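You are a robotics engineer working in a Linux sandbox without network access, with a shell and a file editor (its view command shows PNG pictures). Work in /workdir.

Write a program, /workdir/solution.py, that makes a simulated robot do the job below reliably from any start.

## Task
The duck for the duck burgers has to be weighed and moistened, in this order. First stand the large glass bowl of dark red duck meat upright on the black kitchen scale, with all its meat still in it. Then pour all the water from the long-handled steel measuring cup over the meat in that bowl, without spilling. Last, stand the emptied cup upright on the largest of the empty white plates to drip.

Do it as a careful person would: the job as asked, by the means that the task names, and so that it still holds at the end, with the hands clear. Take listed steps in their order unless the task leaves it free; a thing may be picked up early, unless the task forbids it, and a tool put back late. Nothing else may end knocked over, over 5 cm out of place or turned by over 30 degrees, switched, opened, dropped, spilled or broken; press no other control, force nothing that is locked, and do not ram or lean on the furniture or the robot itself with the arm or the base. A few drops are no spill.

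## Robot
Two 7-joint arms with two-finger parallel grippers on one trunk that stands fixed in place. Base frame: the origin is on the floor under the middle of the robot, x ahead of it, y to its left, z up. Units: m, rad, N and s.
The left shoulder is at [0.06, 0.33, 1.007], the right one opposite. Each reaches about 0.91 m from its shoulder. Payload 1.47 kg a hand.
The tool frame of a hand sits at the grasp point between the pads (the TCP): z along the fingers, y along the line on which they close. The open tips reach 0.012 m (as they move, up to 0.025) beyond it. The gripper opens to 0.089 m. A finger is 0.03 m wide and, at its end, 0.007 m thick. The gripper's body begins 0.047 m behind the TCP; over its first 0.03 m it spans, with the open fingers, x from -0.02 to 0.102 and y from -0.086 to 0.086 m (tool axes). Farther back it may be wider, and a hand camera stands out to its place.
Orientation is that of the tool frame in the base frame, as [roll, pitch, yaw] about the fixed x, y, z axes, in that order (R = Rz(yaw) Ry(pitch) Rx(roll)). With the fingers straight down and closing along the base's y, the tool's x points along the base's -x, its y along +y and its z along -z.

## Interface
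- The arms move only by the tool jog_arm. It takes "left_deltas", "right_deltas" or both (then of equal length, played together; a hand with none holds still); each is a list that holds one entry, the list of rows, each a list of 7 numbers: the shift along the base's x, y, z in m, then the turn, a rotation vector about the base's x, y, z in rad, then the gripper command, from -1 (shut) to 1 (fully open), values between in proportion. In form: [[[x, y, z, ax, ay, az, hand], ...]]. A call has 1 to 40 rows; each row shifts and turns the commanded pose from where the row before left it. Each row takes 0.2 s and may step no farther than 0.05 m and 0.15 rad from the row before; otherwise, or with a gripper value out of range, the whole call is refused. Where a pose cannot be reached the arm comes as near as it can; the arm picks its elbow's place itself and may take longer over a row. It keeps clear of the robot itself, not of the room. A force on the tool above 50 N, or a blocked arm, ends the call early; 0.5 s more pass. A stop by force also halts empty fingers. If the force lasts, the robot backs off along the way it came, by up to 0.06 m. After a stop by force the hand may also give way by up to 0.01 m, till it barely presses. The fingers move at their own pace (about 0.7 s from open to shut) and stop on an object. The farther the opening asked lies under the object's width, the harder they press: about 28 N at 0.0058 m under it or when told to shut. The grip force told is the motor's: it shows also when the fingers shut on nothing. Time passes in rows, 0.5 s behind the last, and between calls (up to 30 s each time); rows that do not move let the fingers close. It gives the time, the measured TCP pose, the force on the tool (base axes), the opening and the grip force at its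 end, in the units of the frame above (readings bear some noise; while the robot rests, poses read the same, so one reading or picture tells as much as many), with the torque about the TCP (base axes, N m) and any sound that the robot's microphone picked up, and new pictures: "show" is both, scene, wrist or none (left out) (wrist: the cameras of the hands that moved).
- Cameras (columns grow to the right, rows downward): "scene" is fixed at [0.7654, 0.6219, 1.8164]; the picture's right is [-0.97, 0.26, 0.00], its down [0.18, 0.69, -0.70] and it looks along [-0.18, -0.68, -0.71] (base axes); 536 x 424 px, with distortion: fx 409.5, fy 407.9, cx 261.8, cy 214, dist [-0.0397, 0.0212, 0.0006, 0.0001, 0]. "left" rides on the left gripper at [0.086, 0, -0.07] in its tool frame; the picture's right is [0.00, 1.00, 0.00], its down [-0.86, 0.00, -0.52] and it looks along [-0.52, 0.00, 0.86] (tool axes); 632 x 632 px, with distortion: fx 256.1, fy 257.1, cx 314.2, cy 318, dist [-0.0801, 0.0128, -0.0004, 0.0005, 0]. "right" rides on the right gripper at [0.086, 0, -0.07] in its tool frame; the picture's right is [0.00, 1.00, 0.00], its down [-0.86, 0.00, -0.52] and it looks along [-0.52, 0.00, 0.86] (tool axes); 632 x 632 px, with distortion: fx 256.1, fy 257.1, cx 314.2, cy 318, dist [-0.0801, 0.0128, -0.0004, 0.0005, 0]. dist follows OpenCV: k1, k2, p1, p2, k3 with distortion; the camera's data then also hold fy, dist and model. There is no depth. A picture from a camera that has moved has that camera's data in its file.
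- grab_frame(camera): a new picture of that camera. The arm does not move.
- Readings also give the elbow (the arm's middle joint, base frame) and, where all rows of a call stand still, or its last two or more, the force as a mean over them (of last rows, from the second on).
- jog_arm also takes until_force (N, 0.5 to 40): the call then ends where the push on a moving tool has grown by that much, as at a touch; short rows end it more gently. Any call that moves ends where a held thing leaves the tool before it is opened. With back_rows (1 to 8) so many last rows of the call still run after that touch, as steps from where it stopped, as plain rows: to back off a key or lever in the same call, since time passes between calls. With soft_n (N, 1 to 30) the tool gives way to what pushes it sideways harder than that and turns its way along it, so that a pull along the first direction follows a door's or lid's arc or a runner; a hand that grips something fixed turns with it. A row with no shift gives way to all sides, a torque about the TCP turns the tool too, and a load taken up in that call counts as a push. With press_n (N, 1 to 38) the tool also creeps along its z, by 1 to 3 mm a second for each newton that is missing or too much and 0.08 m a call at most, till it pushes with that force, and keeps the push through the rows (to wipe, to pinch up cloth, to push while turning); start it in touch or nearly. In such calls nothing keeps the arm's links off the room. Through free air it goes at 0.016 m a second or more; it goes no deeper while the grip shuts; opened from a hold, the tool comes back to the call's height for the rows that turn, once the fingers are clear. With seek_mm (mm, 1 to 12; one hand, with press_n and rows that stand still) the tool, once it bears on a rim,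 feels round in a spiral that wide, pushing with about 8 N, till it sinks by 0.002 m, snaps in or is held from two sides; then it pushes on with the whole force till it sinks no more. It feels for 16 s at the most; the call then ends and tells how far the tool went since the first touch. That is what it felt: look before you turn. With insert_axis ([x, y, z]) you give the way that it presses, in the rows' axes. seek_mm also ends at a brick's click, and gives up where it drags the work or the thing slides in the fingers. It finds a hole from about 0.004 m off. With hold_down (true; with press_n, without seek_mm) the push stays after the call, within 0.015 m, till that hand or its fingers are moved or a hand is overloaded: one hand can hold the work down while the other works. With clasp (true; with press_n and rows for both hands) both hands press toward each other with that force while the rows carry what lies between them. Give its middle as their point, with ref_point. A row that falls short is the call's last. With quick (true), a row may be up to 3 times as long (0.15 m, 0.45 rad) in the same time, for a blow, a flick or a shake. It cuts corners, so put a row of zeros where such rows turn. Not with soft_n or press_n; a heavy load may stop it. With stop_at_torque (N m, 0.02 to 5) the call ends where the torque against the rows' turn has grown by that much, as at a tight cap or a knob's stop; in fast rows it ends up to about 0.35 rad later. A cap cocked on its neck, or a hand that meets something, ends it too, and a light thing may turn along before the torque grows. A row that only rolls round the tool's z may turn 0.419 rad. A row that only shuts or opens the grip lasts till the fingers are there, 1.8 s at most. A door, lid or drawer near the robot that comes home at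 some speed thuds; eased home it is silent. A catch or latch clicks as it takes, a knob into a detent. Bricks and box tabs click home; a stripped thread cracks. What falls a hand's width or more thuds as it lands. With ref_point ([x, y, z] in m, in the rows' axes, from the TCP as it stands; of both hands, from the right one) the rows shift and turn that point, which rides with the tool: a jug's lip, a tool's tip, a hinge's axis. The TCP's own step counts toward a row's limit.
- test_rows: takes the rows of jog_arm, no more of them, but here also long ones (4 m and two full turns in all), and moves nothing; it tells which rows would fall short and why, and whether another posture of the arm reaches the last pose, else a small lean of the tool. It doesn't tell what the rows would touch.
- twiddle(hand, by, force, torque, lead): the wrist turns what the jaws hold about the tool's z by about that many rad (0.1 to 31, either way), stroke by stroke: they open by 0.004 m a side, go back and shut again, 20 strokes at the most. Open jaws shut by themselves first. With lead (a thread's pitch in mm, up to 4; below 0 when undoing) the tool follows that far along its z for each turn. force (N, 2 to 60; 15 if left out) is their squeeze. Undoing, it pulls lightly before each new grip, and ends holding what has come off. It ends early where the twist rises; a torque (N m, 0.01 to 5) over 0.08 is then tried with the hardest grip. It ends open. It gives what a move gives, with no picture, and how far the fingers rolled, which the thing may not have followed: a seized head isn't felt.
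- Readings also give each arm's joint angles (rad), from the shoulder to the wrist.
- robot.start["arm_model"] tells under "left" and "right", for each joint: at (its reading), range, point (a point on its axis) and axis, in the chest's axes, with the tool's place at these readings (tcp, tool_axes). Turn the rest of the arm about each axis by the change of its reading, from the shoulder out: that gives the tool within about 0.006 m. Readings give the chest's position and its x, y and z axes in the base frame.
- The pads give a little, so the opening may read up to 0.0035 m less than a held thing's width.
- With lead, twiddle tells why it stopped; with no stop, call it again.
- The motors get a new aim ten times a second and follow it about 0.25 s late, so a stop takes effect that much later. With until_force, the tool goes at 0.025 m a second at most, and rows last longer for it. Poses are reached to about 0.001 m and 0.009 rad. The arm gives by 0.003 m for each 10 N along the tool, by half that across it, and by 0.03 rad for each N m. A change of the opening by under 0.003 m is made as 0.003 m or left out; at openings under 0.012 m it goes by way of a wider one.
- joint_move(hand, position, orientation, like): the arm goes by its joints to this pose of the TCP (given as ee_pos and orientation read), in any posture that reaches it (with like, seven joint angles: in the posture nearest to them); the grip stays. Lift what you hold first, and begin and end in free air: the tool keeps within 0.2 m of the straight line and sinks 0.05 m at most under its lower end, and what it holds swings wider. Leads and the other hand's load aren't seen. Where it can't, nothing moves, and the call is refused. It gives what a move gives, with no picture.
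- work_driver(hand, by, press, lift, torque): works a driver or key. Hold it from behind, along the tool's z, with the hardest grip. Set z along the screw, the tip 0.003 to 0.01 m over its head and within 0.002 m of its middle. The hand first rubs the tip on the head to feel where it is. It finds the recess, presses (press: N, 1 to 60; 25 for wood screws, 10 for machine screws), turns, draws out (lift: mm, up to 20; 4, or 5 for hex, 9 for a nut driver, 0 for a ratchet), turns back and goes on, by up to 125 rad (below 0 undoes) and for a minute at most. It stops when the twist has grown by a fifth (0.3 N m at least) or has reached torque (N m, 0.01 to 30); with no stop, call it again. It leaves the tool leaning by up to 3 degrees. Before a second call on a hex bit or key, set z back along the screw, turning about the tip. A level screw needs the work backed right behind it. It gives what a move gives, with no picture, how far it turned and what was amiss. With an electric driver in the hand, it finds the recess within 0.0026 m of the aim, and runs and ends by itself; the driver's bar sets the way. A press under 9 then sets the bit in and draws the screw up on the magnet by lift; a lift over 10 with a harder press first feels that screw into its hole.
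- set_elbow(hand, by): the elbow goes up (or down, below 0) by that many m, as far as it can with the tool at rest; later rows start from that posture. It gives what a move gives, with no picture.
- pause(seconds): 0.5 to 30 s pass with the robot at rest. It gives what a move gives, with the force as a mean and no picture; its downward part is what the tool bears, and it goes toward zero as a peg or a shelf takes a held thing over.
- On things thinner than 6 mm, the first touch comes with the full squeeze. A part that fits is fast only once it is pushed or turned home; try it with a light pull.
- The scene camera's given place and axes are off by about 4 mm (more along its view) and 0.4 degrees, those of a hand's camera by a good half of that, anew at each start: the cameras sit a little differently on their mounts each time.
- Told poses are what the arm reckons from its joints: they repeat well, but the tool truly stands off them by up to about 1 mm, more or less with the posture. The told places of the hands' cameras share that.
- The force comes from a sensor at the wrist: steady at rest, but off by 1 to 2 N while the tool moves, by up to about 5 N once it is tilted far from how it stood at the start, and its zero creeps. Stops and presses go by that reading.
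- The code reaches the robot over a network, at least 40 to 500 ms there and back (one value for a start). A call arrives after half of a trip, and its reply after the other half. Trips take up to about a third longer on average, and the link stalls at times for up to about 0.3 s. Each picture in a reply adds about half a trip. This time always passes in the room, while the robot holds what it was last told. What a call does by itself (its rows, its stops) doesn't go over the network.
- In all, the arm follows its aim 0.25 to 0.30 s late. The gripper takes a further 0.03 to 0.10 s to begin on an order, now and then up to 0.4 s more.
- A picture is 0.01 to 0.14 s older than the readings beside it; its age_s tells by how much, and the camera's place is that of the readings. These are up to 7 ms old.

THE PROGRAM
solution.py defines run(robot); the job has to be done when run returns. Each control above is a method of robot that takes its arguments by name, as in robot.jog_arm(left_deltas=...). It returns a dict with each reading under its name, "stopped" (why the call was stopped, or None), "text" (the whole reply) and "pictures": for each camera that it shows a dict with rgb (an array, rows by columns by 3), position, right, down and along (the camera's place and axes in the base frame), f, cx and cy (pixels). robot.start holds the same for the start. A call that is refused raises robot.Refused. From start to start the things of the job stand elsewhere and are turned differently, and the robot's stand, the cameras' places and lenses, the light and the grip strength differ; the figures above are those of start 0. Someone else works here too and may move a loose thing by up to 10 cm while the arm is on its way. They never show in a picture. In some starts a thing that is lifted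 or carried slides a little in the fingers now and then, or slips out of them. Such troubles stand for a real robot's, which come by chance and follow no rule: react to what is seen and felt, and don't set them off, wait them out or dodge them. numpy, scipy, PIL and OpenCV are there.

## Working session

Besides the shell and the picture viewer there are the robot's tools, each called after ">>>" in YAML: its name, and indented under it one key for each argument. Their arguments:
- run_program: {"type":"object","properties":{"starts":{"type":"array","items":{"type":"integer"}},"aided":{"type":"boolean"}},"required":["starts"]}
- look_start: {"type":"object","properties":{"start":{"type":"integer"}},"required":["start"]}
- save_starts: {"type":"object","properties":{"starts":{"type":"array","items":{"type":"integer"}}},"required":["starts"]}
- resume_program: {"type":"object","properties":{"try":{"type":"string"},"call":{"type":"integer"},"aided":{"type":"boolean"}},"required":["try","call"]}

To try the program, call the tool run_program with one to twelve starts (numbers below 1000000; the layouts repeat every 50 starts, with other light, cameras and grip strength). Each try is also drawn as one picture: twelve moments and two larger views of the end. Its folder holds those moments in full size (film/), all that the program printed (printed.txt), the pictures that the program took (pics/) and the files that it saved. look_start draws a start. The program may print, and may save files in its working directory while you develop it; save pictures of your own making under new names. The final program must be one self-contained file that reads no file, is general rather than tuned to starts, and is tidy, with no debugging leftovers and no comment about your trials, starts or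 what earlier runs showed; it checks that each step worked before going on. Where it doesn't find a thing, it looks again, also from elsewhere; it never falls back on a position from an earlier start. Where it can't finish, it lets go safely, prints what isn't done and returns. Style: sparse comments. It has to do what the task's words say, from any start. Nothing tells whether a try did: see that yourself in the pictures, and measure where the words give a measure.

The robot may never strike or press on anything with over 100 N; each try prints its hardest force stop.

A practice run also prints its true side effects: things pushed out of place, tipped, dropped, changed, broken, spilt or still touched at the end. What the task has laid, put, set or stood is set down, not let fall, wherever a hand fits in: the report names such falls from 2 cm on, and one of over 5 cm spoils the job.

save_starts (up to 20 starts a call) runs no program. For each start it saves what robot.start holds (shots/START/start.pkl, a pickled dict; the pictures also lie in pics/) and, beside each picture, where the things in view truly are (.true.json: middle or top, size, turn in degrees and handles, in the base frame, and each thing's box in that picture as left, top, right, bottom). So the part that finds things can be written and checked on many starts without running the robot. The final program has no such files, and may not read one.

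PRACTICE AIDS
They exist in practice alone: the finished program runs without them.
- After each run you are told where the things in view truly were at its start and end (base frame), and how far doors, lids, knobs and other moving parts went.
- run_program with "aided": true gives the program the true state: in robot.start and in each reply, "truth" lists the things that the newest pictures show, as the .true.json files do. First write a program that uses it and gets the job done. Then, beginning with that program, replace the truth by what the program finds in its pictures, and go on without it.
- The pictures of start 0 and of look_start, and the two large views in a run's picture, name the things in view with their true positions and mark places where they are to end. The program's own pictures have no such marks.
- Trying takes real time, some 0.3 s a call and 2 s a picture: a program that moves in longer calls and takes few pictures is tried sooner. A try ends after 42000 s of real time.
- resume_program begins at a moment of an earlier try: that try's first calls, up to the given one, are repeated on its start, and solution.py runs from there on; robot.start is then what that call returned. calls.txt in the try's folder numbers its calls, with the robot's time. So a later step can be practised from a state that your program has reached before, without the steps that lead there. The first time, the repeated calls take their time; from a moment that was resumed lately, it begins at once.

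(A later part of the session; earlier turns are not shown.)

>>> run_program:
  starts: [8,5,6,7,9,10,11,12]
  aided: true

```text
start 8: the program ran to its end; ended at 149 s after 100 calls; force stops 0; side effects: spilled 26 ml or g; something was spilt; picture: runs/009_start8/film.png
truly, at the start (base frame, m): large glass bowl middle [0.941, -0.257, 0.968], turned -92.0 degrees; kitchen scale pan top [0.617, 0.215, 0.948], turned 90.0 degrees; measuring cup middle [0.572, -0.006, 0.956], turned -104.0 degrees; side plate top [0.85, 0.06, 0.936], turned 90.0 degrees; tomato ketchup bottle flip lid middle [0.565, 0.39, 1.13], turned to -0.0 degrees (shut 0.0, open 150.0); half burger wrapper middle [0.686, -0.729, 0.947], its own corners [[0.684, -0.714, 0.934], [0.694, -0.717, 0.936], [0.698, -0.761, 0.93], [0.692, -0.763, 0.93]], 39% lying open
truly, at the end (base frame, m): large glass bowl middle [0.615, 0.213, 0.986], turned -51.0 degrees; measuring cup middle [0.876, 0.029, 0.962], turned -46.0 degrees; side plate top [0.85, 0.06, 0.936], turned 90.0 degrees; duck meat piece middle [0.587, 0.193, 0.989]; tomato ketchup bottle flip lid middle [0.565, 0.39, 1.13], turned to -0.0 degrees (shut 0.0, open 150.0); duck meat piece middle [0.642, 0.234, 0.991]; duck meat piece middle [0.615, 0.213, 0.966]; kitchen scale middle [0.635, 0.215, 0.939], turned 90.0 degrees; tomato ketchup bottle middle [0.565, 0.39, 1.028], turned 90.0 degrees
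truly, parts that move: tomato ketchup bottle flip lid turns from 0 (shut) to 150 (open) degrees: -0 at the start, -0 to -0 on the way, -0 at the end; scoop thumb lever turns from 0 (shut) to 12 (open) degrees: -0 at the start, -0 to -0 on the way, -0 at the end; kitchen scale tare button slides from 0 (shut) to 2 (open) mm: -0 at the start, -0 to -0 on the way, -0 at the end
.3 jog_a l p[0.807 0.074 1.039] q[0.1 0.6 0.3 1.4 -0.4 0.3 0.3] e1.21 w0.0883 g0.0 f[-0.6 0.8 0.3]
  144.0 jog_a l p[0.76 0.091 1.109] q[0.0 0.4 0.4 1.6 -0.3 0.3 0.2] e1.26 w0.0883 g0.0 f[-0.6 0.8 0.1]
  pic 36 left pour/inspect
  146.3 jog_a l p[0.761 0.09 1.23] q[0.0 0.4 0.4 1.2 -0.3 0.7 0.1] e1.26 w0.0883 g0.0 f[-0.6 0.8 0.3]
  148.3 joint l p[0.46 0.09 1.307] q[0.4 -0.5 0.2 1.9 -0.2 0.9 0.4] e1.29 w0.0883 g0.0 f[-0.8 0.9 0.6]
  pic 37 right survey
  pic 38 left survey
  pic 39 scene survey

start 5: the program ran to its end; ended at 122 s after 77 calls; force stops 0; side effects: none; picture: runs/009_start5/film.png
truly, at the start (base frame, m): large glass bowl middle [0.77, -0.219, 0.968], turned 90.0 degrees; kitchen scale pan top [0.467, 0.265, 0.948], turned 90.0 degrees; measuring cup middle [0.431, -0.036, 0.956], turned -104.0 degrees; side plate top [0.7, 0.11, 0.936], turned 90.0 degrees; half burger wrapper middle [0.536, -0.679, 0.947], its own corners [[0.534, -0.663, 0.934], [0.544, -0.667, 0.936], [0.549, -0.711, 0.93], [0.542, -0.713, 0.93]], 39% lying open; beef burger half middle [0.539, -0.703, 0.948]; beef burger half middle [0.54, -0.738, 0.948]; tomato ketchup bottle flip lid middle [0.415, 0.44, 1.13], turned to -0.0 degrees (shut 0.0, open 150.0); half burger wrapper middle [0.542, -0.764, 0.946], its own corners [[0.541, -0.782, 0.93], [0.536, -0.778, 0.93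], [0.533, -0.728, 0.93], [0.537, -0.728, 0.93]], 41% lying open; processor start key middle [0.726, -0.599, 1.044], slid to -0.0 (shut 0.0, open 0.002); kitchen scale middle [0.485, 0.265, 0.939], turned 90.0 degrees; processor pulse key middle [0.744, -0.629, 1.044], slid to -0.0 (shut 0.0, open 0.002); tomato ketchup bottle middle [0.415, 0.44, 1.028], turned 90.0 degrees; processor stop key middle [0.762, -0.659, 1.044], slid to -0.0 (shut 0.0, open 0.002); portion scoop middle [0.629, -0.344, 0.942], turned 97.0 degrees; scoop thumb lever middle [0.594, -0.318, 0.949], turned to -0.0 degrees (shut 0.0, open 12.0)
truly, at the end (base frame, m): large glass bowl middle [0.464, 0.262, 0.986], turned 153.0 degrees; kitchen scale pan top [0.467, 0.265, 0.948], turned 90.0 degrees; measuring cup middle [0.682, 0.071, 0.962], turned -114.0 degrees; side plate top [0.7, 0.11, 0.936], turned 90.0 degrees; tomato ketchup bottle flip lid middle [0.415, 0.44, 1.13], turned to -0.0 degrees (shut 0.0, open 150.0); tomato ketchup bottle middle [0.415, 0.44, 1.028], turned 90.0 degrees; mild mustard bottle middle [0.41, 0.54, 1.022], turned 90.0 degrees; glass herb bowl middle [0.485, -0.2, 0.958], turned 90.0 degrees; duck fat piece middle [0.592, -0.212, 0.967]; salt shaker middle [0.41, 0.64, 0.974], turned 90.0 degrees; pepper mill middle [0.41, 0.72, 1.02], turned 90.0 degrees; small glass bowl middle [0.618, -0.22, 0.956], turned 90.0 degrees; duck meat piece middle [0.482, 0.292, 0.989]; duck fat piece middle [0.644, -0.226, 0.962]; duck fat piece middle [0.617, -0.218, 0.947]; tongs middle [0.48, 0.656, 0.945], turned 90.0 degrees
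truly, parts that move: tomato ketchup bottle flip lid turns from 0 (shut) to 150 (open) degrees: -0 at the start, -0 to -0 on the way, -0 at the end; processor start key slides from 0 (shut) to 2 (open) mm: -0 at the start, -0 to -0 on the way, -0 at the end; processor pulse key slides from 0 (shut) to 2 (open) mm: -0 at the start, -0 to -0 on the way, -0 at the end; processor stop key slides from 0 (shut) to 2 (open) mm: -0 at the start, -0 to -0 on the way, -0 at the end; scoop thumb lever turns from 0 (shut) to 12 (open) degrees: -0 at the start, -0 to -0 on the way, -0 at the end; kitchen scale tare button slides from 0 (shut) to 2 (open) mm: -0 at the start, -0 to -0 on the way, -0 at the end
a r p[0.663 0.085 1.045] q[0.3 0.4 0.3 1.7 -0.3 0.3 0.2] e1.25 w0.0887 g0.1 f[0.1 -0.3 -0.3]
  117.4 jog_a r p[0.622 0.056 1.109] q[0.2 0.2 0.4 1.8 -0.2 0.3 0.1] e1.29 w0.0887 g0.0 f[0.0 -0.4 -0.1]
  pic 29 right pour/inspect
  119.8 jog_a r p[0.622 0.056 1.23] q[0.2 0.2 0.4 1.5 -0.1 0.6 0.1] e1.29 w0.0887 g0.1 f[0.0 -0.3 0.1]
  121.4 joint r p[0.46 -0.09 1.307] q[0.4 -0.5 0.2 1.9 -0.2 0.9 0.4] e1.29 w0.0887 g0.0 f[0.2 -0.1 -0.4]
  pic 30 right survey
  pic 31 left survey
  pic 32 scene survey

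start 6: the program ran to its end; ended at 133 s after 80 calls; force stops 0; side effects: none; picture: runs/009_start6/film.png
truly, at the start (base frame, m): large glass bowl middle [0.92, -0.269, 0.968], turned 90.0 degrees; kitchen scale pan top [0.617, 0.215, 0.948], turned 90.0 degrees; measuring cup middle [0.591, -0.008, 0.956], turned -17.0 degrees; side plate top [0.809, -0.063, 0.936], turned -84.0 degrees; tomato ketchup bottle flip lid middle [0.565, 0.39, 1.13], turned to -0.0 degrees (shut 0.0, open 150.0); kitchen scale middle [0.635, 0.215, 0.939], turned 90.0 degrees; tomato ketchup bottle middle [0.565, 0.39, 1.028], turned 90.0 degrees
truly, at the end (base frame, m): large glass bowl middle [0.614, 0.215, 0.986], turned 138.0 degrees; kitchen scale pan top [0.617, 0.215, 0.948], turned 90.0 degrees; measuring cup middle [0.841, -0.094, 0.962], turned -46.0 degrees; side plate top [0.809, -0.063, 0.936], turned -84.0 degrees; duck meat piece middle [0.591, 0.189, 0.991]; tomato ketchup bottle flip lid middle [0.565, 0.39, 1.13], turned to -0.0 degrees (shut 0.0, open 150.0); duck meat piece middle [0.614, 0.215, 0.966]; duck meat piece middle [0.638, 0.239, 0.989]; kitchen scale middle [0.635, 0.215, 0.939], turned 90.0 degrees; tomato ketchup bottle middle [0.565, 0.39, 1.028], turned 90.0 degrees
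truly, parts that move: tomato ketchup bottle flip lid turns from 0 (shut) to 150 (open) degrees: -0 at the start, -0 to -0 on the way, -0 at the end; scoop thumb lever turns from 0 (shut) to 12 (open) degrees: -0 at the start, -0 to -0 on the way, -0 at the end; kitchen scale tare button slides from 0 (shut) to 2 (open) mm: -0 at the start, -0 to -0 on the way, -0 at the end
l p[0.765 -0.04 1.035] q[-2.3 -0.7 2.7 1.4 0.9 0.2 -0.6] e1.20 w0.0888 g0.0 f[2.9 -1.5 1.6]
  126.5 jog_a l p[0.726 -0.019 1.11] q[-2.1 -0.5 2.4 1.5 0.7 0.4 -0.4] e1.24 w0.0888 g0.0 f[2.6 -1.4 1.2]
  pic 29 left pour/inspect
  129.0 jog_a l p[0.726 -0.019 1.23] q[-2.1 -0.6 2.3 1.1 0.6 0.8 -0.3] e1.24 w0.0888 g0.0 f[2.5 -1.3 1.1]
  132.7 joint l p[0.46 0.09 1.307] q[0.4 -0.5 0.2 1.9 -0.2 0.9 0.4] e1.29 w0.0888 g0.0 f[1.9 -1.5 1.2]
  pic 30 right survey
  pic 31 left survey
  pic 32 scene survey

start 7: the program ran to its end; ended at 115 s after 76 calls; force stops 0; side effects: duck bowl tipped; spilled 56 ml or g; something was spilt; picture: runs/009_start7/film.png
truly, at the start (base frame, m): large glass bowl middle [0.92, -0.269, 0.968], turned 90.0 degrees; kitchen scale pan top [0.617, 0.215, 0.948], turned 90.0 degrees; measuring cup middle [0.555, -0.017, 0.956], turned 77.0 degrees; side plate top [0.852, -0.051, 0.936], turned -98.0 degrees; tomato ketchup bottle flip lid middle [0.565, 0.39, 1.13], turned to -0.0 degrees (shut 0.0, open 150.0)
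truly, at the end (base frame, m): large glass bowl middle [0.685, 0.087, 0.983], turned 160.0 degrees; kitchen scale pan top [0.617, 0.215, 0.948], turned 90.0 degrees; measuring cup middle [0.894, -0.036, 0.962], turned 19.0 degrees; side plate top [0.852, -0.051, 0.936], turned -98.0 degrees; tomato ketchup bottle flip lid middle [0.565, 0.39, 1.13], turned to -0.0 degrees (shut 0.0, open 150.0); mild mustard bottle middle [0.56, 0.49, 1.022], turned 90.0 degrees; tomato ketchup bottle middle [0.565, 0.39, 1.028], turned 90.0 degrees; pepper mill middle [0.56, 0.67, 1.02], turned 90.0 degrees; salt shaker middle [0.56, 0.59, 0.974], turned 90.0 degrees; glass herb bowl middle [0.635, -0.25, 0.958], turned 90.0 degrees; duck meat piece middle [0.667, 0.061, 0.963]; duck meat piece middle [0.712, 0.039, 0.967]
truly, parts that move: tomato ketchup bottle flip lid turns from 0 (shut) to 150 (open) degrees: -0 at the start, -0 to -0 on the way, -0 at the end; scoop thumb lever turns from 0 (shut) to 12 (open) degrees: -0 at the start, -0 to -0 on the way, -0 at the end; kitchen scale tare button slides from 0 (shut) to 2 (open) mm: -0 at the start, -0 to -0 on the way, -0 at the end
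9 0.7 -0.7 1.4 1.1 0.3 -0.7] e1.20 w0.0888 g0.0 f[0.6 0.0 0.3]
  110.5 jog_a r p[0.763 -0.082 1.109] q[1.1 0.6 -1.0 1.5 0.9 0.5 -0.5] e1.23 w0.0888 g0.0 f[0.4 0.0 0.3]
  pic 29 right pour/inspect
  112.8 jog_a r p[0.763 -0.082 1.23] q[1.0 0.6 -1.0 1.1 0.8 0.8 -0.3] e1.23 w0.0888 g0.1 f[0.3 -0.1 0.7]
  115.1 joint r p[0.46 -0.09 1.306] q[0.4 -0.5 0.2 1.9 -0.2 0.9 0.4] e1.29 w0.0888 g0.0 f[0.4 -0.1 0.6] |bowl[0.685 0.087 0.983] t54
  pic 30 right survey
  pic 31 left survey
  pic 32 scene survey

start 9: the program ran to its end; ended at 129 s after 76 calls; force stops 0; side effects: none; picture: runs/009_start9/film.png
truly, at the start (base frame, m): large glass bowl middle [0.92, -0.269, 0.968], turned 90.0 degrees; kitchen scale pan top [0.617, 0.215, 0.948], turned 90.0 degrees; measuring cup middle [0.594, -0.023, 0.956], turned -165.0 degrees; side plate top [0.837, -0.036, 0.936], turned 2.0 degrees; tomato ketchup bottle flip lid middle [0.565, 0.39, 1.13], turned to -0.0 degrees (shut 0.0, open 150.0); tomato ketchup bottle middle [0.565, 0.39, 1.028], turned 90.0 degrees; kitchen scale middle [0.635, 0.215, 0.939], turned 90.0 degrees
truly, at the end (base frame, m): large glass bowl middle [0.614, 0.213, 0.986], turned 139.0 degrees; kitchen scale pan top [0.617, 0.215, 0.948], turned 90.0 degrees; measuring cup middle [0.797, -0.033, 0.962], turned 175.0 degrees; side plate top [0.837, -0.036, 0.936], turned 2.0 degrees; tomato ketchup bottle flip lid middle [0.565, 0.39, 1.13], turned to -0.0 degrees (shut 0.0, open 150.0); mild mustard bottle middle [0.56, 0.49, 1.022], turned 90.0 degrees; tomato ketchup bottle middle [0.565, 0.39, 1.028], turned 90.0 degrees; pepper mill middle [0.56, 0.67, 1.02], turned 90.0 degrees; salt shaker middle [0.56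, 0.59, 0.974], turned 90.0 degrees; glass herb bowl middle [0.635, -0.25, 0.958], turned 90.0 degrees; duck meat piece middle [0.591, 0.188, 0.991]
truly, parts that move: tomato ketchup bottle flip lid turns from 0 (shut) to 150 (open) degrees: -0 at the start, -0 to -0 on the way, -0 at the end; scoop thumb lever turns from 0 (shut) to 12 (open) degrees: -0 at the start, -0 to -0 on the way, -0 at the end; kitchen scale tare button slides from 0 (shut) to 2 (open) mm: -0 at the start, -0 to -0 on the way, -0 at the end
_a r p[0.796 -0.051 1.049] q[0.3 0.6 0.1 1.4 -0.1 0.4 0.0] e1.22 w0.0888 g0.0 f[0.2 0.3 -1.2]
  122.7 jog_a r p[0.748 -0.069 1.108] q[0.3 0.4 0.1 1.6 -0.1 0.3 0.0] e1.26 w0.0888 g0.0 f[0.6 0.6 -1.2]
  pic 29 right pour/inspect
  125.5 jog_a r p[0.748 -0.07 1.23] q[0.3 0.4 0.1 1.2 -0.0 0.7 0.0] e1.26 w0.0888 g0.1 f[0.3 0.1 -1.1]
  127.6 joint r p[0.46 -0.09 1.307] q[0.4 -0.5 0.2 1.9 -0.2 0.9 0.4] e1.29 w0.0888 g0.0 f[0.5 0.5 -1.2]
  pic 30 right survey
  pic 31 left survey
  pic 32 scene survey

start 10: the program ran to its end; ended at 159 s after 77 calls; force stops 0; side effects: none; picture: runs/009_start10/film.png
truly, at the start (base frame, m): large glass bowl middle [0.92, -0.319, 0.968], turned 90.0 degrees; kitchen scale pan top [0.617, 0.165, 0.948], turned 90.0 degrees; measuring cup middle [0.594, -0.002, 0.956], turned 18.0 degrees; side plate top [0.829, -0.105, 0.936], turned 180.0 degrees; tomato ketchup bottle flip lid middle [0.565, 0.34, 1.13], turned to -0.0 degrees (shut 0.0, open 150.0); tomato ketchup bottle middle [0.565, 0.34, 1.028], turned 90.0 degrees
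truly, at the end (base frame, m): large glass bowl middle [0.614, 0.165, 0.986], turned 136.0 degrees; kitchen scale pan top [0.617, 0.165, 0.948], turned 90.0 degrees; measuring cup middle [0.868, -0.093, 0.962], turned 16.0 degrees; side plate top [0.829, -0.105, 0.936], turned 180.0 degrees; tomato ketchup bottle flip lid middle [0.565, 0.34, 1.13], turned to -0.0 degrees (shut 0.0, open 150.0); mild mustard bottle middle [0.56, 0.44, 1.022], turned 90.0 degrees; pepper mill middle [0.56, 0.62, 1.02], turned 90.0 degrees; tomato ketchup bottle middle [0.565, 0.34, 1.028], turned 90.0 degrees; salt shaker middle [0.56, 0.54, 0.974], turned 90.0 degrees; duck meat piece middle [0.59, 0.141, 0.991]; glass herb bowl middle [0.635, -0.3, 0.958], turned 90.0 degrees
truly, parts that move: tomato ketchup bottle flip lid turns from 0 (shut) to 150 (open) degrees: -0 at the start, -0 to -0 on the way, -0 at the end; scoop thumb lever turns from 0 (shut) to 12 (open) degrees: -0 at the start, -0 to -0 on the way, -0 at the end; kitchen scale tare button slides from 0 (shut) to 2 (open) mm: -0 at the start, -0 to -0 on the way, -0 at the end
p[0.784 -0.117 1.038] q[0.2 0.5 0.1 1.6 -0.1 0.2 0.1] e1.24 w0.0884 g0.0 f[-0.4 -0.9 0.3]
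  151.1 jog_a r p[0.738 -0.132 1.109] q[0.2 0.3 0.1 1.7 -0.1 0.3 0.0] e1.28 w0.0884 g0.0 f[-0.6 -0.8 0.2]
  pic 29 right pour/inspect
  154.4 jog_a r p[0.738 -0.132 1.23] q[0.2 0.2 0.1 1.4 -0.0 0.6 0.0] e1.28 w0.0884 g0.1 f[-0.6 -0.7 0.1]
  156.5 joint r p[0.46 -0.09 1.307] q[0.4 -0.5 0.2 1.9 -0.2 0.9 0.4] e1.29 w0.0884 g0.0 f[-0.3 -0.7 0.3]
  pic 30 right survey
  pic 31 left survey
  pic 32 scene survey

start 11: the program ran to its end; ended at 151 s after 79 calls; force stops 0; side effects: none; picture: runs/009_start11/film.png
truly, at the start (base frame, m): large glass bowl middle [0.921, -0.201, 0.968], turned -1.0 degrees; kitchen scale pan top [0.617, 0.265, 0.948], turned 90.0 degrees; measuring cup middle [0.668, 0.024, 0.956], turned 112.0 degrees; side plate top [0.85, 0.11, 0.936], turned 90.0 degrees; tomato ketchup bottle flip lid middle [0.565, 0.44, 1.13], turned to -0.0 degrees (shut 0.0, open 150.0)
truly, at the end (base frame, m): large glass bowl middle [0.61, 0.256, 0.986], turned 2.0 degrees; kitchen scale pan top [0.617, 0.265, 0.948], turned 90.0 degrees; measuring cup middle [0.821, 0.138, 0.962], turned 135.0 degrees; side plate top [0.85, 0.11, 0.936], turned 90.0 degrees; duck meat piece middle [0.611, 0.222, 0.989]; duck meat piece middle [0.61, 0.29, 0.991]; tomato ketchup bottle flip lid middle [0.565, 0.44, 1.13], turned to -0.0 degrees (shut 0.0, open 150.0); duck meat piece middle [0.611, 0.257, 0.966]; kitchen scale middle [0.635, 0.265, 0.939], turned 90.0 degrees
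truly, parts that move: tomato ketchup bottle flip lid turns from 0 (shut) to 150 (open) degrees: -0 at the start, -0 to -0 on the way, -0 at the end; scoop thumb lever turns from 0 (shut) to 12 (open) degrees: -0 at the start, -0 to -0 on the way, -0 at the end; kitchen scale tare button slides from 0 (shut) to 2 (open) mm: -0 at the start, -0 to -0 on the way, -0 at the end
 l p[0.808 0.121 1.046] q[-0.3 0.7 0.8 1.4 -0.9 0.5 0.5] e1.21 w0.0888 g0.0 f[-0.2 0.2 0.2]
  144.0 jog_a l p[0.759 0.136 1.11] q[-0.5 0.5 0.9 1.6 -0.8 0.4 0.5] e1.25 w0.0888 g0.1 f[-0.1 -0.1 0.1]
  pic 29 left pour/inspect
  146.5 jog_a l p[0.759 0.136 1.229] q[-0.4 0.5 1.0 1.3 -0.6 0.8 0.3] e1.25 w0.0888 g0.0 f[-0.3 -0.3 0.4]
  149.4 joint l p[0.46 0.09 1.307] q[0.4 -0.5 0.2 1.9 -0.2 0.9 0.4] e1.29 w0.0888 g0.2 f[-0.1 -0.4 0.0]
  pic 30 right survey
  pic 31 left survey
  pic 32 scene survey

start 12: the program ran to its end; ended at 152 s after 81 calls; force stops 0; side effects: none; picture: runs/009_start12/film.png
truly, at the start (base frame, m): large glass bowl middle [0.92, -0.269, 0.968], turned 90.0 degrees; kitchen scale pan top [0.617, 0.215, 0.948], turned 90.0 degrees; measuring cup middle [0.636, -0.03, 0.956], turned 93.0 degrees; side plate top [0.85, 0.06, 0.936], turned 90.0 degrees; tomato ketchup bottle flip lid middle [0.565, 0.39, 1.13], turned to -0.0 degrees (shut 0.0, open 150.0); tomato ketchup bottle middle [0.565, 0.39, 1.028], turned 90.0 degrees; kitchen scale middle [0.635, 0.215, 0.939], turned 90.0 degrees; half burger wrapper middle [0.686, -0.729, 0.947], its own corners [[0.684, -0.713, 0.934], [0.694, -0.717, 0.936], [0.699, -0.761, 0.93], [0.692, -0.763, 0.93]], 39% lying open
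truly, at the end (base frame, m): large glass bowl middle [0.613, 0.211, 0.986], turned 137.0 degrees; measuring cup middle [0.822, 0.092, 0.962], turned 131.0 degrees; side plate top [0.85, 0.06, 0.936], turned 90.0 degrees; duck meat piece middle [0.589, 0.187, 0.991]; tomato ketchup bottle flip lid middle [0.565, 0.39, 1.13], turned to -0.0 degrees (shut 0.0, open 150.0); duck meat piece middle [0.638, 0.235, 0.989]; duck meat piece middle [0.612, 0.211, 0.966]; kitchen scale middle [0.635, 0.215, 0.939], turned 90.0 degrees; tomato ketchup bottle middle [0.565, 0.39, 1.028], turned 90.0 degrees
truly, parts that move: tomato ketchup bottle flip lid turns from 0 (shut) to 150 (open) degrees: -0 at the start, -0 to -0 on the way, -0 at the end; scoop thumb lever turns from 0 (shut) to 12 (open) degrees: -0 at the start, -0 to -0 on the way, -0 at the end; kitchen scale tare button slides from 0 (shut) to 2 (open) mm: -0 at the start, -0 to -0 on the way, -0 at the end
_a l p[0.808 0.075 1.046] q[-0.2 0.8 0.9 1.3 -1.0 0.6 0.5] e1.19 w0.0888 g0.2 f[0.0 0.1 0.0]
  145.0 jog_a l p[0.761 0.091 1.11] q[-0.4 0.6 1.0 1.5 -0.9 0.5 0.5] e1.24 w0.0888 g0.1 f[0.1 0.4 -0.1]
  pic 29 left pour/inspect
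  147.9 jog_a l p[0.761 0.091 1.229] q[-0.3 0.6 1.0 1.2 -0.8 0.8 0.3] e1.24 w0.0888 g0.0 f[-0.1 -0.2 -0.2]
  150.3 joint l p[0.46 0.09 1.307] q[0.4 -0.5 0.2 1.9 -0.2 0.9 0.4] e1.29 w0.0888 g0.0 f[-0.1 0.2 0.2]
  pic 30 right survey
  pic 31 left survey
  pic 32 scene survey
```

```bash
cd /workdir && for s in 7 8; do echo == $s; grep -v "pic \|^ *$" runs/009_start$s/printed.txt | sed -E 's/ q\[[^]]*\] e[0-9.]+//' | cut -c1-200 | head -75; done
```

```text
== 7
  3.7 joint l p[0.4 0.5 1.337] w0.0888 g0.0 f[0.3 -0.3 0.0] |bowl[0.92 -0.269 0.968] t0 |scale[0.617 0.215 0.948] t0 |cup[0.555 -0.017 0.956] t0 |plate[0.852 -0.051] t0
  6.7 joint r p[0.46 -0.09 1.307] w0.0888 g0.1 f[-0.2 0.0 0.3]
  11.3 jog_a r p[0.826 -0.276 1.109] w0.0888 g0.1 f[0.3 0.1 1.2]
  13.5 jog_a r p[0.852 -0.205 1.045] w0.03 g0.0 f[0.8 0.0 0.9]
  14.4 set_e r p[0.852 -0.205 1.045] w0.03 g0.1 f[0.5 0.0 1.1]
  18.3 jog_a r p[0.892 -0.202 1.001] w0.03 g0.0 f[0.9 0.5 1.1]
  19.5 pause r p[0.892 -0.202 1.0] w0.03 g0.1 f[0.6 0.1 1.1]
  21.1 jog_a r p[0.892 -0.202 1.0] w0.008 g27.4 f[2.0 0.9 0.6] |bowl[0.92 -0.27 0.968] t0 in[-41, 58, 38]
  22.6 jog_a r p[0.892 -0.202 1.018] w0.008 g28.0 f[-0.1 0.3 -4.5] |bowl[0.918 -0.269 0.983] t3 in[-43, 55, 39]
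  23.7 pause r p[0.892 -0.202 1.018] w0.008 g27.5 f[0.5 0.4 -4.5] |bowl[0.918 -0.268 0.982] t3 in[-43, 54, 39]
weight bowl 5.6 0.008
  25.4 jog_a r p[0.891 -0.202 1.08] w0.008 g28.0 f[0.3 0.1 -4.4] |bowl[0.914 -0.269 1.043] t5 in[-46, 54, 37]
  31.7 jog_a r p[0.547 0.236 1.081] w0.008 g27.3 f[-0.4 -0.9 -5.6] |bowl[0.615 0.211 1.044] t4 in[-47, 55, 38]
  33.7 jog_a r p[0.548 0.236 1.035] w0.008 g28.6 f[-0.6 -0.6 -5.5] |bowl[0.615 0.212 0.999] t4 in[-46, 55, 37]
  36.5 jog_a r p[0.548 0.236 1.024] w0.0076 g28.1 f[-0.1 -0.4 -4.7] |bowl[0.616 0.211 0.988] t4 in[-45, 56, 37] STOP stopped in row 11 (right hand): the force on the tool changed by as much as was ask
  37.9 jog_a r p[0.548 0.236 1.024] w0.0304 g0.1 f[-0.5 -0.6 -0.3] |bowl[0.614 0.21 0.986] t0
  40.3 jog_a r p[0.52 0.197 1.08] w0.0304 g0.1 f[-0.2 -0.6 -0.2]
  42.6 jog_a r p[0.55 0.149 1.128] w0.0888 g0.1 f[-0.3 -0.7 -0.2]
  45.7 jog_a r p[0.462 -0.105 1.109] w0.0888 g0.2 f[0.2 -0.3 0.1]
plan right 2.4825090053216727 [ 77.         -62.          29.27742658]
  50.1 jog_a r p[0.537 -0.1 1.102] w0.0888 g0.1 f[-0.9 -0.9 -0.7]
  51.9 jog_a r p[0.536 -0.098 1.018] w0.0888 g0.1 f[-1.4 -1.2 -0.6]
  53.1 set_e r p[0.536 -0.098 1.018] w0.0888 g0.0 f[-1.2 -0.5 -0.2]
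  56.9 jog_a r p[0.545 -0.06 0.974] w0.0888 g0.1 f[-0.9 -1.0 -0.9]
  58.0 pause r p[0.545 -0.06 0.974] w0.0888 g0.2 f[-0.6 -1.1 -0.8]
  59.4 jog_a r p[0.545 -0.06 0.974] w0.0775 g27.8 f[-1.7 -1.7 0.6] |cup[0.554 -0.016 0.956] t0 in[11, -1, 47]
  61.0 jog_a r p[0.545 -0.06 0.993] w0.078 g27.9 f[-1.9 -1.8 1.0] |cup[0.556 -0.015 0.956] t0 in[-3, 0, 59]
  62.0 pause r p[0.545 -0.06 0.993] w0.078 g27.6 f[-1.7 -0.9 2.6]
weight cup -3.4000000000000004 0.078
  test every row is in reach
can True
  64.0 jog_a r p[0.546 -0.06 1.088] w0.078 g27.8 f[-1.2 -1.3 -1.9] |cup[0.556 -0.015 1.051] t0 in[-4, 0, 59]
  69.0 jog_a r p[0.58 0.231 1.087] w0.078 g27.8 f[0.1 -0.6 -0.8] |cup[0.619 0.254 1.05] t0 in[-4, -1, 58]
  71.9 jog_a r p[0.587 0.239 1.084] w0.078 g27.4 f[-0.1 -0.5 -1.1] |bowl[0.61 0.213 0.986] t0 in[-48, 58, 72] |cup[0.621 0.26 1.042] t20 in[-4, 0, 58]
  78.0 jog_a r p[0.605 0.241 1.085] w0.078 g27.5 f[0.0 -0.2 -0.7] |cup[0.64 0.265 1.045] t50 in[-5, 0, 58]
  83.5 jog_a r p[0.615 0.224 1.093] w0.078 g27.8 f[-0.3 -0.1 -0.4] |cup[0.658 0.254 1.065] t80 in[-5, 1, 59]
  87.5 jog_a r p[0.612 0.204 1.103] w0.078 g27.6 f[-0.5 -0.5 0.1] |cup[0.66 0.237 1.096] t110 in[-6, 0, 59]
  90.2 pause r p[0.612 0.204 1.103] w0.078 g28.0 f[-0.6 -0.6 0.4]
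  96.2 jog_a r p[0.581 0.232 1.083] w0.078 g27.3 f[0.4 -0.2 -0.4] |cup[0.62 0.254 1.046] t0 in[-4, 0, 58]
  101.0 jog_a r p[0.851 -0.051 1.084] w0.078 g27.9 f[-0.3 -0.1 -0.2] |bowl[0.684 0.087 0.983] t54 in[-146, -187, -32] |cup[0.894 -0.035 1.046] t1 in[-4, -1, 59]
  103.7 jog_a r p[0.851 -0.052 0.999] w0.078 g28.1 f[0.4 -0.2 1.7] |cup[0.894 -0.036 0.962] t0 in[-4, -1, 58]
  105.4 jog_a r p[0.851 -0.052 0.999] w0.078 g27.7 f[0.3 -0.2 1.8] STOP stopped in row 5 (right hand): the force on the tool changed by as much as was asked; the commanded pose now l
  106.8 jog_a r p[0.851 -0.052 0.999] w0.0888 g0.0 f[0.2 -0.3 0.6]
  109.2 jog_a r p[0.805 -0.069 1.052] w0.0888 g0.0 f[0.6 0.0 0.3]
  110.5 jog_a r p[0.763 -0.082 1.109] w0.0888 g0.0 f[0.4 0.0 0.3]
  112.8 jog_a r p[0.763 -0.082 1.23] w0.0888 g0.1 f[0.3 -0.1 0.7]
  115.1 joint r p[0.46 -0.09 1.306] w0.0888 g0.0 f[0.4 -0.1 0.6] |bowl[0.685 0.087 0.983] t54
== 8
  4.4 joint l p[0.4 0.5 1.337] w0.0887 g0.0 f[-1.2 0.6 0.5] |bowl[0.941 -0.257 0.968] t0 |scale[0.617 0.215 0.948] t0 |cup[0.572 -0.006 0.956] t0 |plate[0.85 0.06] t0
  5.6 jog_a r p[0.356 -0.599 1.23] w0.0887 g0.0 f[-0.2 -0.3 -0.1]
  8.6 joint r p[0.46 -0.09 1.307] w0.0887 g0.1 f[-0.3 1.1 1.9]
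  13.7 jog_a r p[0.847 -0.265 1.109] w0.0887 g0.1 f[-0.4 1.4 1.7]
  16.2 jog_a r p[0.873 -0.321 1.045] w0.0301 g0.1 f[-0.6 1.7 1.6]
  17.1 set_e r p[0.873 -0.321 1.045] w0.0301 g0.1 f[-0.6 1.8 1.9]
  20.9 jog_a r p[0.912 -0.324 1.001] w0.0301 g0.0 f[-0.8 1.5 2.1]
  22.2 pause r p[0.912 -0.324 1.001] w0.0301 g0.1 f[-0.7 1.6 2.2]
  23.6 jog_a r p[0.912 -0.324 1.0] w0.0077 g27.8 f[0.8 0.3 1.8] |bowl[0.94 -0.256 0.968] t0 in[-41, -58, 38]
  25.2 jog_a r p[0.911 -0.324 1.018] w0.0077 g27.6 f[-0.8 2.1 -3.4] |bowl[0.937 -0.258 0.982] t3 in[-44, -55, 39]
  26.3 pause r p[0.912 -0.324 1.018] w0.0077 g28.3 f[-0.8 2.1 -3.2]
weight bowl 5.4 0.0077
  28.1 jog_a r p[0.902 -0.325 1.08] w0.0077 g27.6 f[-0.3 1.7 -3.6] |bowl[0.927 -0.258 1.045] t3 in[-43, -55, 38]
  34.3 jog_a r p[0.637 0.144 1.081] w0.0077 g27.9 f[-0.6 0.1 -3.0] |bowl[0.616 0.213 1.045] t3 in[-43, -56, 39]
  36.5 jog_a r p[0.636 0.145 1.037] w0.0077 g27.3 f[-0.7 0.1 -3.6] |bowl[0.615 0.213 1.001] t3 in[-44, -55, 38]
  39.7 jog_a r p[0.636 0.145 1.022] w0.0077 g28.4 f[-0.9 0.6 -1.8] |bowl[0.614 0.214 0.987] t2 in[-44, -56, 38] STOP stopped in row 12 (right hand): the force on the tool changed by as much as was ask
  41.1 jog_a r p[0.636 0.146 1.022] w0.0304 g0.0 f[-0.8 0.2 1.8] |bowl[0.615 0.213 0.986] t0
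  43.5 jog_a r p[0.596 0.119 1.078] w0.0304 g0.1 f[-0.6 0.1 2.1]
  45.9 jog_a r p[0.55 0.148 1.128] w0.0887 g0.0 f[-0.5 -0.1 1.8]
  48.3 jog_a r p[0.505 -0.018 1.109] w0.0887 g0.2 f[-0.6 0.0 2.0]
plan right 3.710124658617255 [ 44.         210.          44.37372748]
  50.4 jog_a r p[0.557 0.01 1.112] w0.0887 g0.0 f[-0.7 -0.4 1.9]
  52.2 jog_a r p[0.557 0.01 1.026] w0.0887 g0.1 f[-0.3 -0.2 1.6]
  53.1 set_e r p[0.557 0.01 1.026] w0.0887 g0.0 f[-0.4 -0.2 1.7]
  56.9 jog_a r p[0.583 0.037 0.979] w0.0887 g0.1 f[-0.5 -0.2 1.4]
  58.2 pause r p[0.583 0.036 0.979] w0.0887 g0.1 f[-0.4 0.1 1.3]
  59.6 jog_a r p[0.583 0.036 0.979] w0.0787 g28.3 f[-0.3 -0.7 2.1] |cup[0.571 -0.005 0.956] t0 in[-42, 22, -12]
  61.2 jog_a r p[0.582 0.037 0.996] w0.0787 g27.7 f[-0.4 -0.1 0.4] |cup[0.571 -0.005 0.973] t0 in[-42, 22, -11]
  62.3 pause r p[0.582 0.037 0.997] w0.0787 g28.1 f[-0.4 0.0 0.3] |cup[0.571 -0.005 0.974] t0 in[-42, 22, -12]
weight cup 1.0 0.0787
  test every row is in reach
can True
  64.1 jog_a r p[0.582 0.037 1.094] w0.0601 g0.0 f[-0.7 0.0 1.5] |cup[0.585 0.005 0.957] t22 STOP stopped in row 6 (right hand): the held thing left the tool; the commanded pose is now the measured on
RETRY the right arm was stopped on its way
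  66.1 pause r p[0.582 0.037 1.094] w0.0601 g0.1 f[-0.5 -0.1 1.5] |cup[0.63 0.025 0.956] t0
  67.8 jog_a r p[0.567 0.021 1.134] w0.0601 g0.0 f[-0.2 -0.3 1.4]
  69.2 jog_a r p[0.504 -0.017 1.108] w0.0887 g0.1 f[-0.6 0.2 1.6]
plan left 2.352909878910058 [  4.          80.         -11.91623535]
  72.5 jog_a r p[0.505 -0.017 1.231] w0.0887 g0.0 f[-0.9 0.6 1.5]
  74.4 joint r p[0.4 -0.5 1.337] w0.0887 g0.0 f[-0.3 1.0 2.3]
  77.9 joint l p[0.554 0.044 1.23] w0.0887 g0.1 f[-0.7 1.4 0.5]
  79.7 jog_a l p[0.554 0.046 1.106] w0.0887 g0.0 f[-0.7 1.3 0.8]
  81.5 jog_a l p[0.554 0.045 1.021] w0.0887 g0.0 f[-0.7 1.3 0.7]
  82.4 set_e l p[0.554 0.045 1.021] w0.0887 g0.0 f[-0.9 1.4 0.7]
  86.3 jog_a l p[0.593 0.047 0.974] w0.0887 g0.1 f[-0.8 1.4 0.7]
  87.5 pause l p[0.593 0.047 0.974] w0.0887 g0.1 f[-0.8 1.5 0.7]
  88.9 jog_a l p[0.593 0.047 0.974] w0.079 g28.3 f[-0.8 1.0 1.1]
  90.6 jog_a l p[0.593 0.048 0.992] w0.079 g27.4 f[-0.7 1.3 -0.6] |cup[0.63 0.025 0.974] t0 in[9, 26, 38]
  91.7 pause l p[0.593 0.048 0.992] w0.079 g28.3 f[-0.4 1.4 -0.6] |cup[0.63 0.025 0.973] t0 in[9, 25, 39]
weight cup 1.2999999999999998 0.079
  test every row is in reach
can True
  93.7 jog_a l p[0.593 0.047 1.089] w0.079 g28.2 f[-0.7 1.2 -0.7] |cup[0.63 0.026 1.071] t0 in[9, 24, 39]
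  96.9 jog_a l p[0.582 0.192 1.088] w0.079 g28.1 f[-0.8 0.7 -0.6] |cup[0.612 0.162 1.069] t0 in[8, 24, 39]
  100.2 jog_a l p[0.59 0.182 1.083] w0.079 g27.3 f[-0.5 0.6 -0.8] |cup[0.622 0.155 1.063] t20 in[8, 24, 39]
  107.9 jog_a l p[0.618 0.182 1.085] w0.079 g27.6 f[-0.4 0.8 -0.8] |cup[0.659 0.175 1.066] t50 in[8, 23, 39]
  114.3 jog_a l p[0.623 0.202 1.078] w0.079 g28.0 f[-0.5 0.9 -0.1] |cup[0.667 0.209 1.067] t81 in[7, 23, 39]
  118.5 jog_a l p[0.612 0.217 1.097] w0.079 g28.0 f[-0.8 1.9 -0.1] |cup[0.656 0.23 1.095] t110 in[8, 22, 40]
  121.2 pause l p[0.612 0.217 1.097] w0.079 g28.0 f[-0.7 2.0 -0.1]
  128.0 jog_a l p[0.583 0.192 1.083] w0.0787 g28.3 f[-0.7 1.1 -0.2] |cup[0.613 0.162 1.064] t1 in[9, 23, 39]
  132.0 jog_a l p[0.849 0.059 1.083] w0.0775 g28.5 f[-0.8 0.9 -0.3] |cup[0.876 0.029 1.066] t2 in[9, 19, 38]
  134.9 jog_a l p[0.85 0.06 0.998] w0.0775 g27.6 f[-0.5 1.2 -0.1] |cup[0.877 0.029 0.981] t2 in[10, 20, 38]
  138.5 jog_a l p[0.851 0.059 0.98] w0.0775 g27.9 f[-0.7 1.2 1.2] |cup[0.877 0.029 0.963] t2 in[9, 20, 37] STOP stopped in row 14 (left hand): the force on the tool changed by as much as was asked; th
  139.9 jog_a l p[0.851 0.06 0.98] w0.0883 g0.0 f[-0.4 0.6 0.5] |cup[0.876 0.029 0.962] t0
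  142.3 jog_a l p[0.807 0.074 1.039] w0.0883 g0.0 f[-0.6 0.8 0.3]
  144.0 jog_a l p[0.76 0.091 1.109] w0.0883 g0.0 f[-0.6 0.8 0.1]
  146.3 jog_a l p[0.761 0.09 1.23] w0.0883 g0.0 f[-0.6 0.8 0.3]
  148.3 joint l p[0.46 0.09 1.307] w0.0883 g0.0 f[-0.8 0.9 0.6]
```

```bash
cd /workdir && cat > dev/summ.py <<'E'
import sys,re,numpy as np
for d in sys.argv[1:]:
    print('==',d);last={};pos={}
    for l in open(d+'/printed.txt'):
        if re.match(r'(RETRY|MOVED|TROUBLE|weight|plan|Not|NOTE)',l) or ('STOP' in l and 'as was ask' not in l): print('   ',re.sub(r' q\[.*?\] e[0-9.]+','',l.strip())[:170])
        for m in re.finditer(r'\|(\w+)\[([^\]]*)\] t(\S+)(?: in\[([^\]]*)\])?',l):
            n=m.group(1);p=np.array(m.group(2).split(),float)
            if m.group(4):
                v=np.array(m.group(4).split(','),float)
                if np.linalg.norm(v)<110:
                    if n not in last or np.linalg.norm(v-last[n])>4.5: print('     ',l.split()[0],n,'in',v,'t',m.group(3),'z',p[-1],re.search(r' w\S+',l).group(0));last[n]=v
                    pos[n]=p;continue
            if n in pos and np.linalg.norm(p-pos[n])>0.006: print('      SHIFT',l.split()[0],n,pos[n],p,m.group(3))
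            pos[n]=p
E
python3 dev/summ.py runs/009_* runs/008_*
```

```text
== runs/009_start10
      32.8 bowl in [-41.  58.  37.] t 0 z 0.968  w0.008
      36.3 bowl in [-44.  55.  39.] t 3 z 0.982  w0.008
    weight bowl 4.8999999999999995 0.008
    plan right 2.119933475053038 [ 18.         -62.          26.79112443]
      84.7 cup in [14.  0. 45.] t 0 z 0.974  w0.0777
    weight cup 1.6 0.0777
== runs/009_start11
      29.2 bowl in [-35.  58.  43.] t 0 z 0.968  w0.0088
      31.8 bowl in [-39.  55.  41.] t 5 z 0.984  w0.0076
    weight bowl 5.3 0.0076
    plan left 2.0159329510228585 [ -36.         -103.            7.31804781]
      82.3 cup in [-42. -22. -11.] t 0 z 0.956  w0.0792
    weight cup 1.6 0.0792
== runs/009_start12
      27.0 bowl in [-40.  57.  37.] t 0 z 0.968  w0.0079
      30.1 bowl in [-45.  54.  37.] t 4 z 0.981  w0.0079
    weight bowl 5.3 0.0079
    plan left 2.2603043810766934 [ -55.         -103.            2.86775356]
      80.5 cup in [-42. -22. -12.] t 0 z 0.956  w0.0787
    weight cup 1.4 0.0787
== runs/009_start5
      21.9 bowl in [-35.  58.  42.] t 0 z 0.968  w0.0082
    weight bowl 5.3 0.0085
      27.3 bowl in [-38.  54.  43.] t 3 z 1.046  w0.0085
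    plan right 1.9268603236370427 [ 44.         103.          55.69151319]
      60.9 cup in [-41.  22. -12.] t 0 z 0.956  w0.0789
    weight cup 1.4000000000000001 0.0789
== runs/009_start6
      22.3 bowl in [-41.  58.  37.] t 0 z 0.968  w0.0081
    weight bowl 5.5 0.0081
      33.5 bowl in [-43.  54.  39.] t 3 z 1.044  w0.0081
    plan left 2.252773791449442 [ 1.         63.          3.27675978]
      70.0 cup in [10. 14. 45.] t 0 z 0.956  w0.0792
    weight cup 1.9000000000000001 0.0792
== runs/009_start7
      21.1 bowl in [-41.  58.  38.] t 0 z 0.968  w0.008
      23.7 bowl in [-43.  54.  39.] t 3 z 0.982  w0.008
    weight bowl 5.6 0.008
    plan right 2.4825090053216727 [ 77.         -62.          29.27742658]
      59.4 cup in [11. -1. 47.] t 0 z 0.956  w0.0775
      61.0 cup in [-3.  0. 59.] t 0 z 0.956  w0.078
    weight cup -3.4000000000000004 0.078
      71.9 bowl in [-48.  58.  72.] t 0 z 0.986  w0.078
      SHIFT 101.0 bowl [0.61  0.213 0.986] [0.684 0.087 0.983] 54
== runs/009_start8
      23.6 bowl in [-41. -58.  38.] t 0 z 0.968  w0.0077
    weight bowl 5.4 0.0077
    plan right 3.710124658617255 [ 44.         210.          44.37372748]
      59.6 cup in [-42.  22. -12.] t 0 z 0.956  w0.0787
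    weight cup 1.0 0.0787
    64.1 jog_a r p[0.582 0.037 1.094] w0.0601 g0.0 f[-0.7 0.0 1.5] |cup[0.585 0.005 0.957] t22 STOP stopped in row 6 (right hand): the held thing left the tool; the commanded
      SHIFT 64.1 cup [ 0.571 -0.005  0.974] [0.585 0.005 0.957] 22
    RETRY the right arm was stopped on its way
      SHIFT 66.1 cup [0.585 0.005 0.957] [0.63  0.025 0.956] 0
    plan left 2.352909878910058 [  4.          80.         -11.91623535]
      90.6 cup in [ 9. 26. 38.] t 0 z 0.974  w0.079
    weight cup 1.2999999999999998 0.079
      118.5 cup in [ 8. 22. 40.] t 110 z 1.095  w0.079
== runs/009_start9
      22.8 bowl in [-41.  59.  38.] t 0 z 0.968  w0.0081
    weight bowl 4.9 0.0081
    plan right 2.3065483699385627 [  31.         -102.           44.43066511]
      64.5 cup in [-45. -11. -15.] t 0 z 0.956  w0.0792
    weight cup 1.7999999999999998 0.0792
      91.2 cup in [-47. -16. -13.] t 79 z 1.095  w0.0788
== runs/008_start1
      26.0 bowl in [-36.  58.  43.] t 0 z 0.968  w0.008
    weight bowl 5.300000000000001 0.008
    plan left 2.2552624158502783 [-60.         -63.          20.46676721]
      89.0 cup in [ 18. -14.  42.] t 0 z 0.974  w0.0792
    weight cup 1.5 0.0792
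== runs/008_start2
      22.0 bowl in [-35. -58.  44.] t 0 z 0.968  w0.0075
    weight bowl 5.3 0.0075
      26.5 bowl in [-39. -54.  45.] t 4 z 1.043  w0.0075
    plan right 2.0544289545651075 [ 53.         -62.          40.78747952]
      63.5 cup in [15. -1. 45.] t 0 z 0.974  w0.0775
    weight cup 1.5 0.0775
      100.1 cup in [14.  1. 37.] t 5 z 1.069  w0.0772
== runs/008_start4
      19.9 bowl in [-36.  57.  42.] t 0 z 0.968  w0.0084
    weight bowl 5.3 0.0084
      24.6 bowl in [-39.  54.  44.] t 3 z 1.044  w0.0084
    plan left 2.814341942968666 [-26.         -63.          34.36300301]
      70.7 cup in [ 17. -14.  41.] t 0 z 0.974  w0.0791
    weight cup 1.5 0.0791
== runs/008_start8
      23.6 bowl in [-41. -58.  38.] t 0 z 0.968  w0.0077
    weight bowl 5.0 0.0077
    28.0 jog_a r p[0.902 -0.324 1.082] w0.0 g22.8 f[-0.5 1.9 1.7] |bowl[0.915 -0.306 0.968] t0 in[-84, 19, 78] STOP stopped in row 5 (right hand): the held thing left the too
      SHIFT 28.0 bowl [ 0.938 -0.257  0.982] [ 0.915 -0.306  0.968] 0
    TROUBLE the right arm was stopped on its way
```

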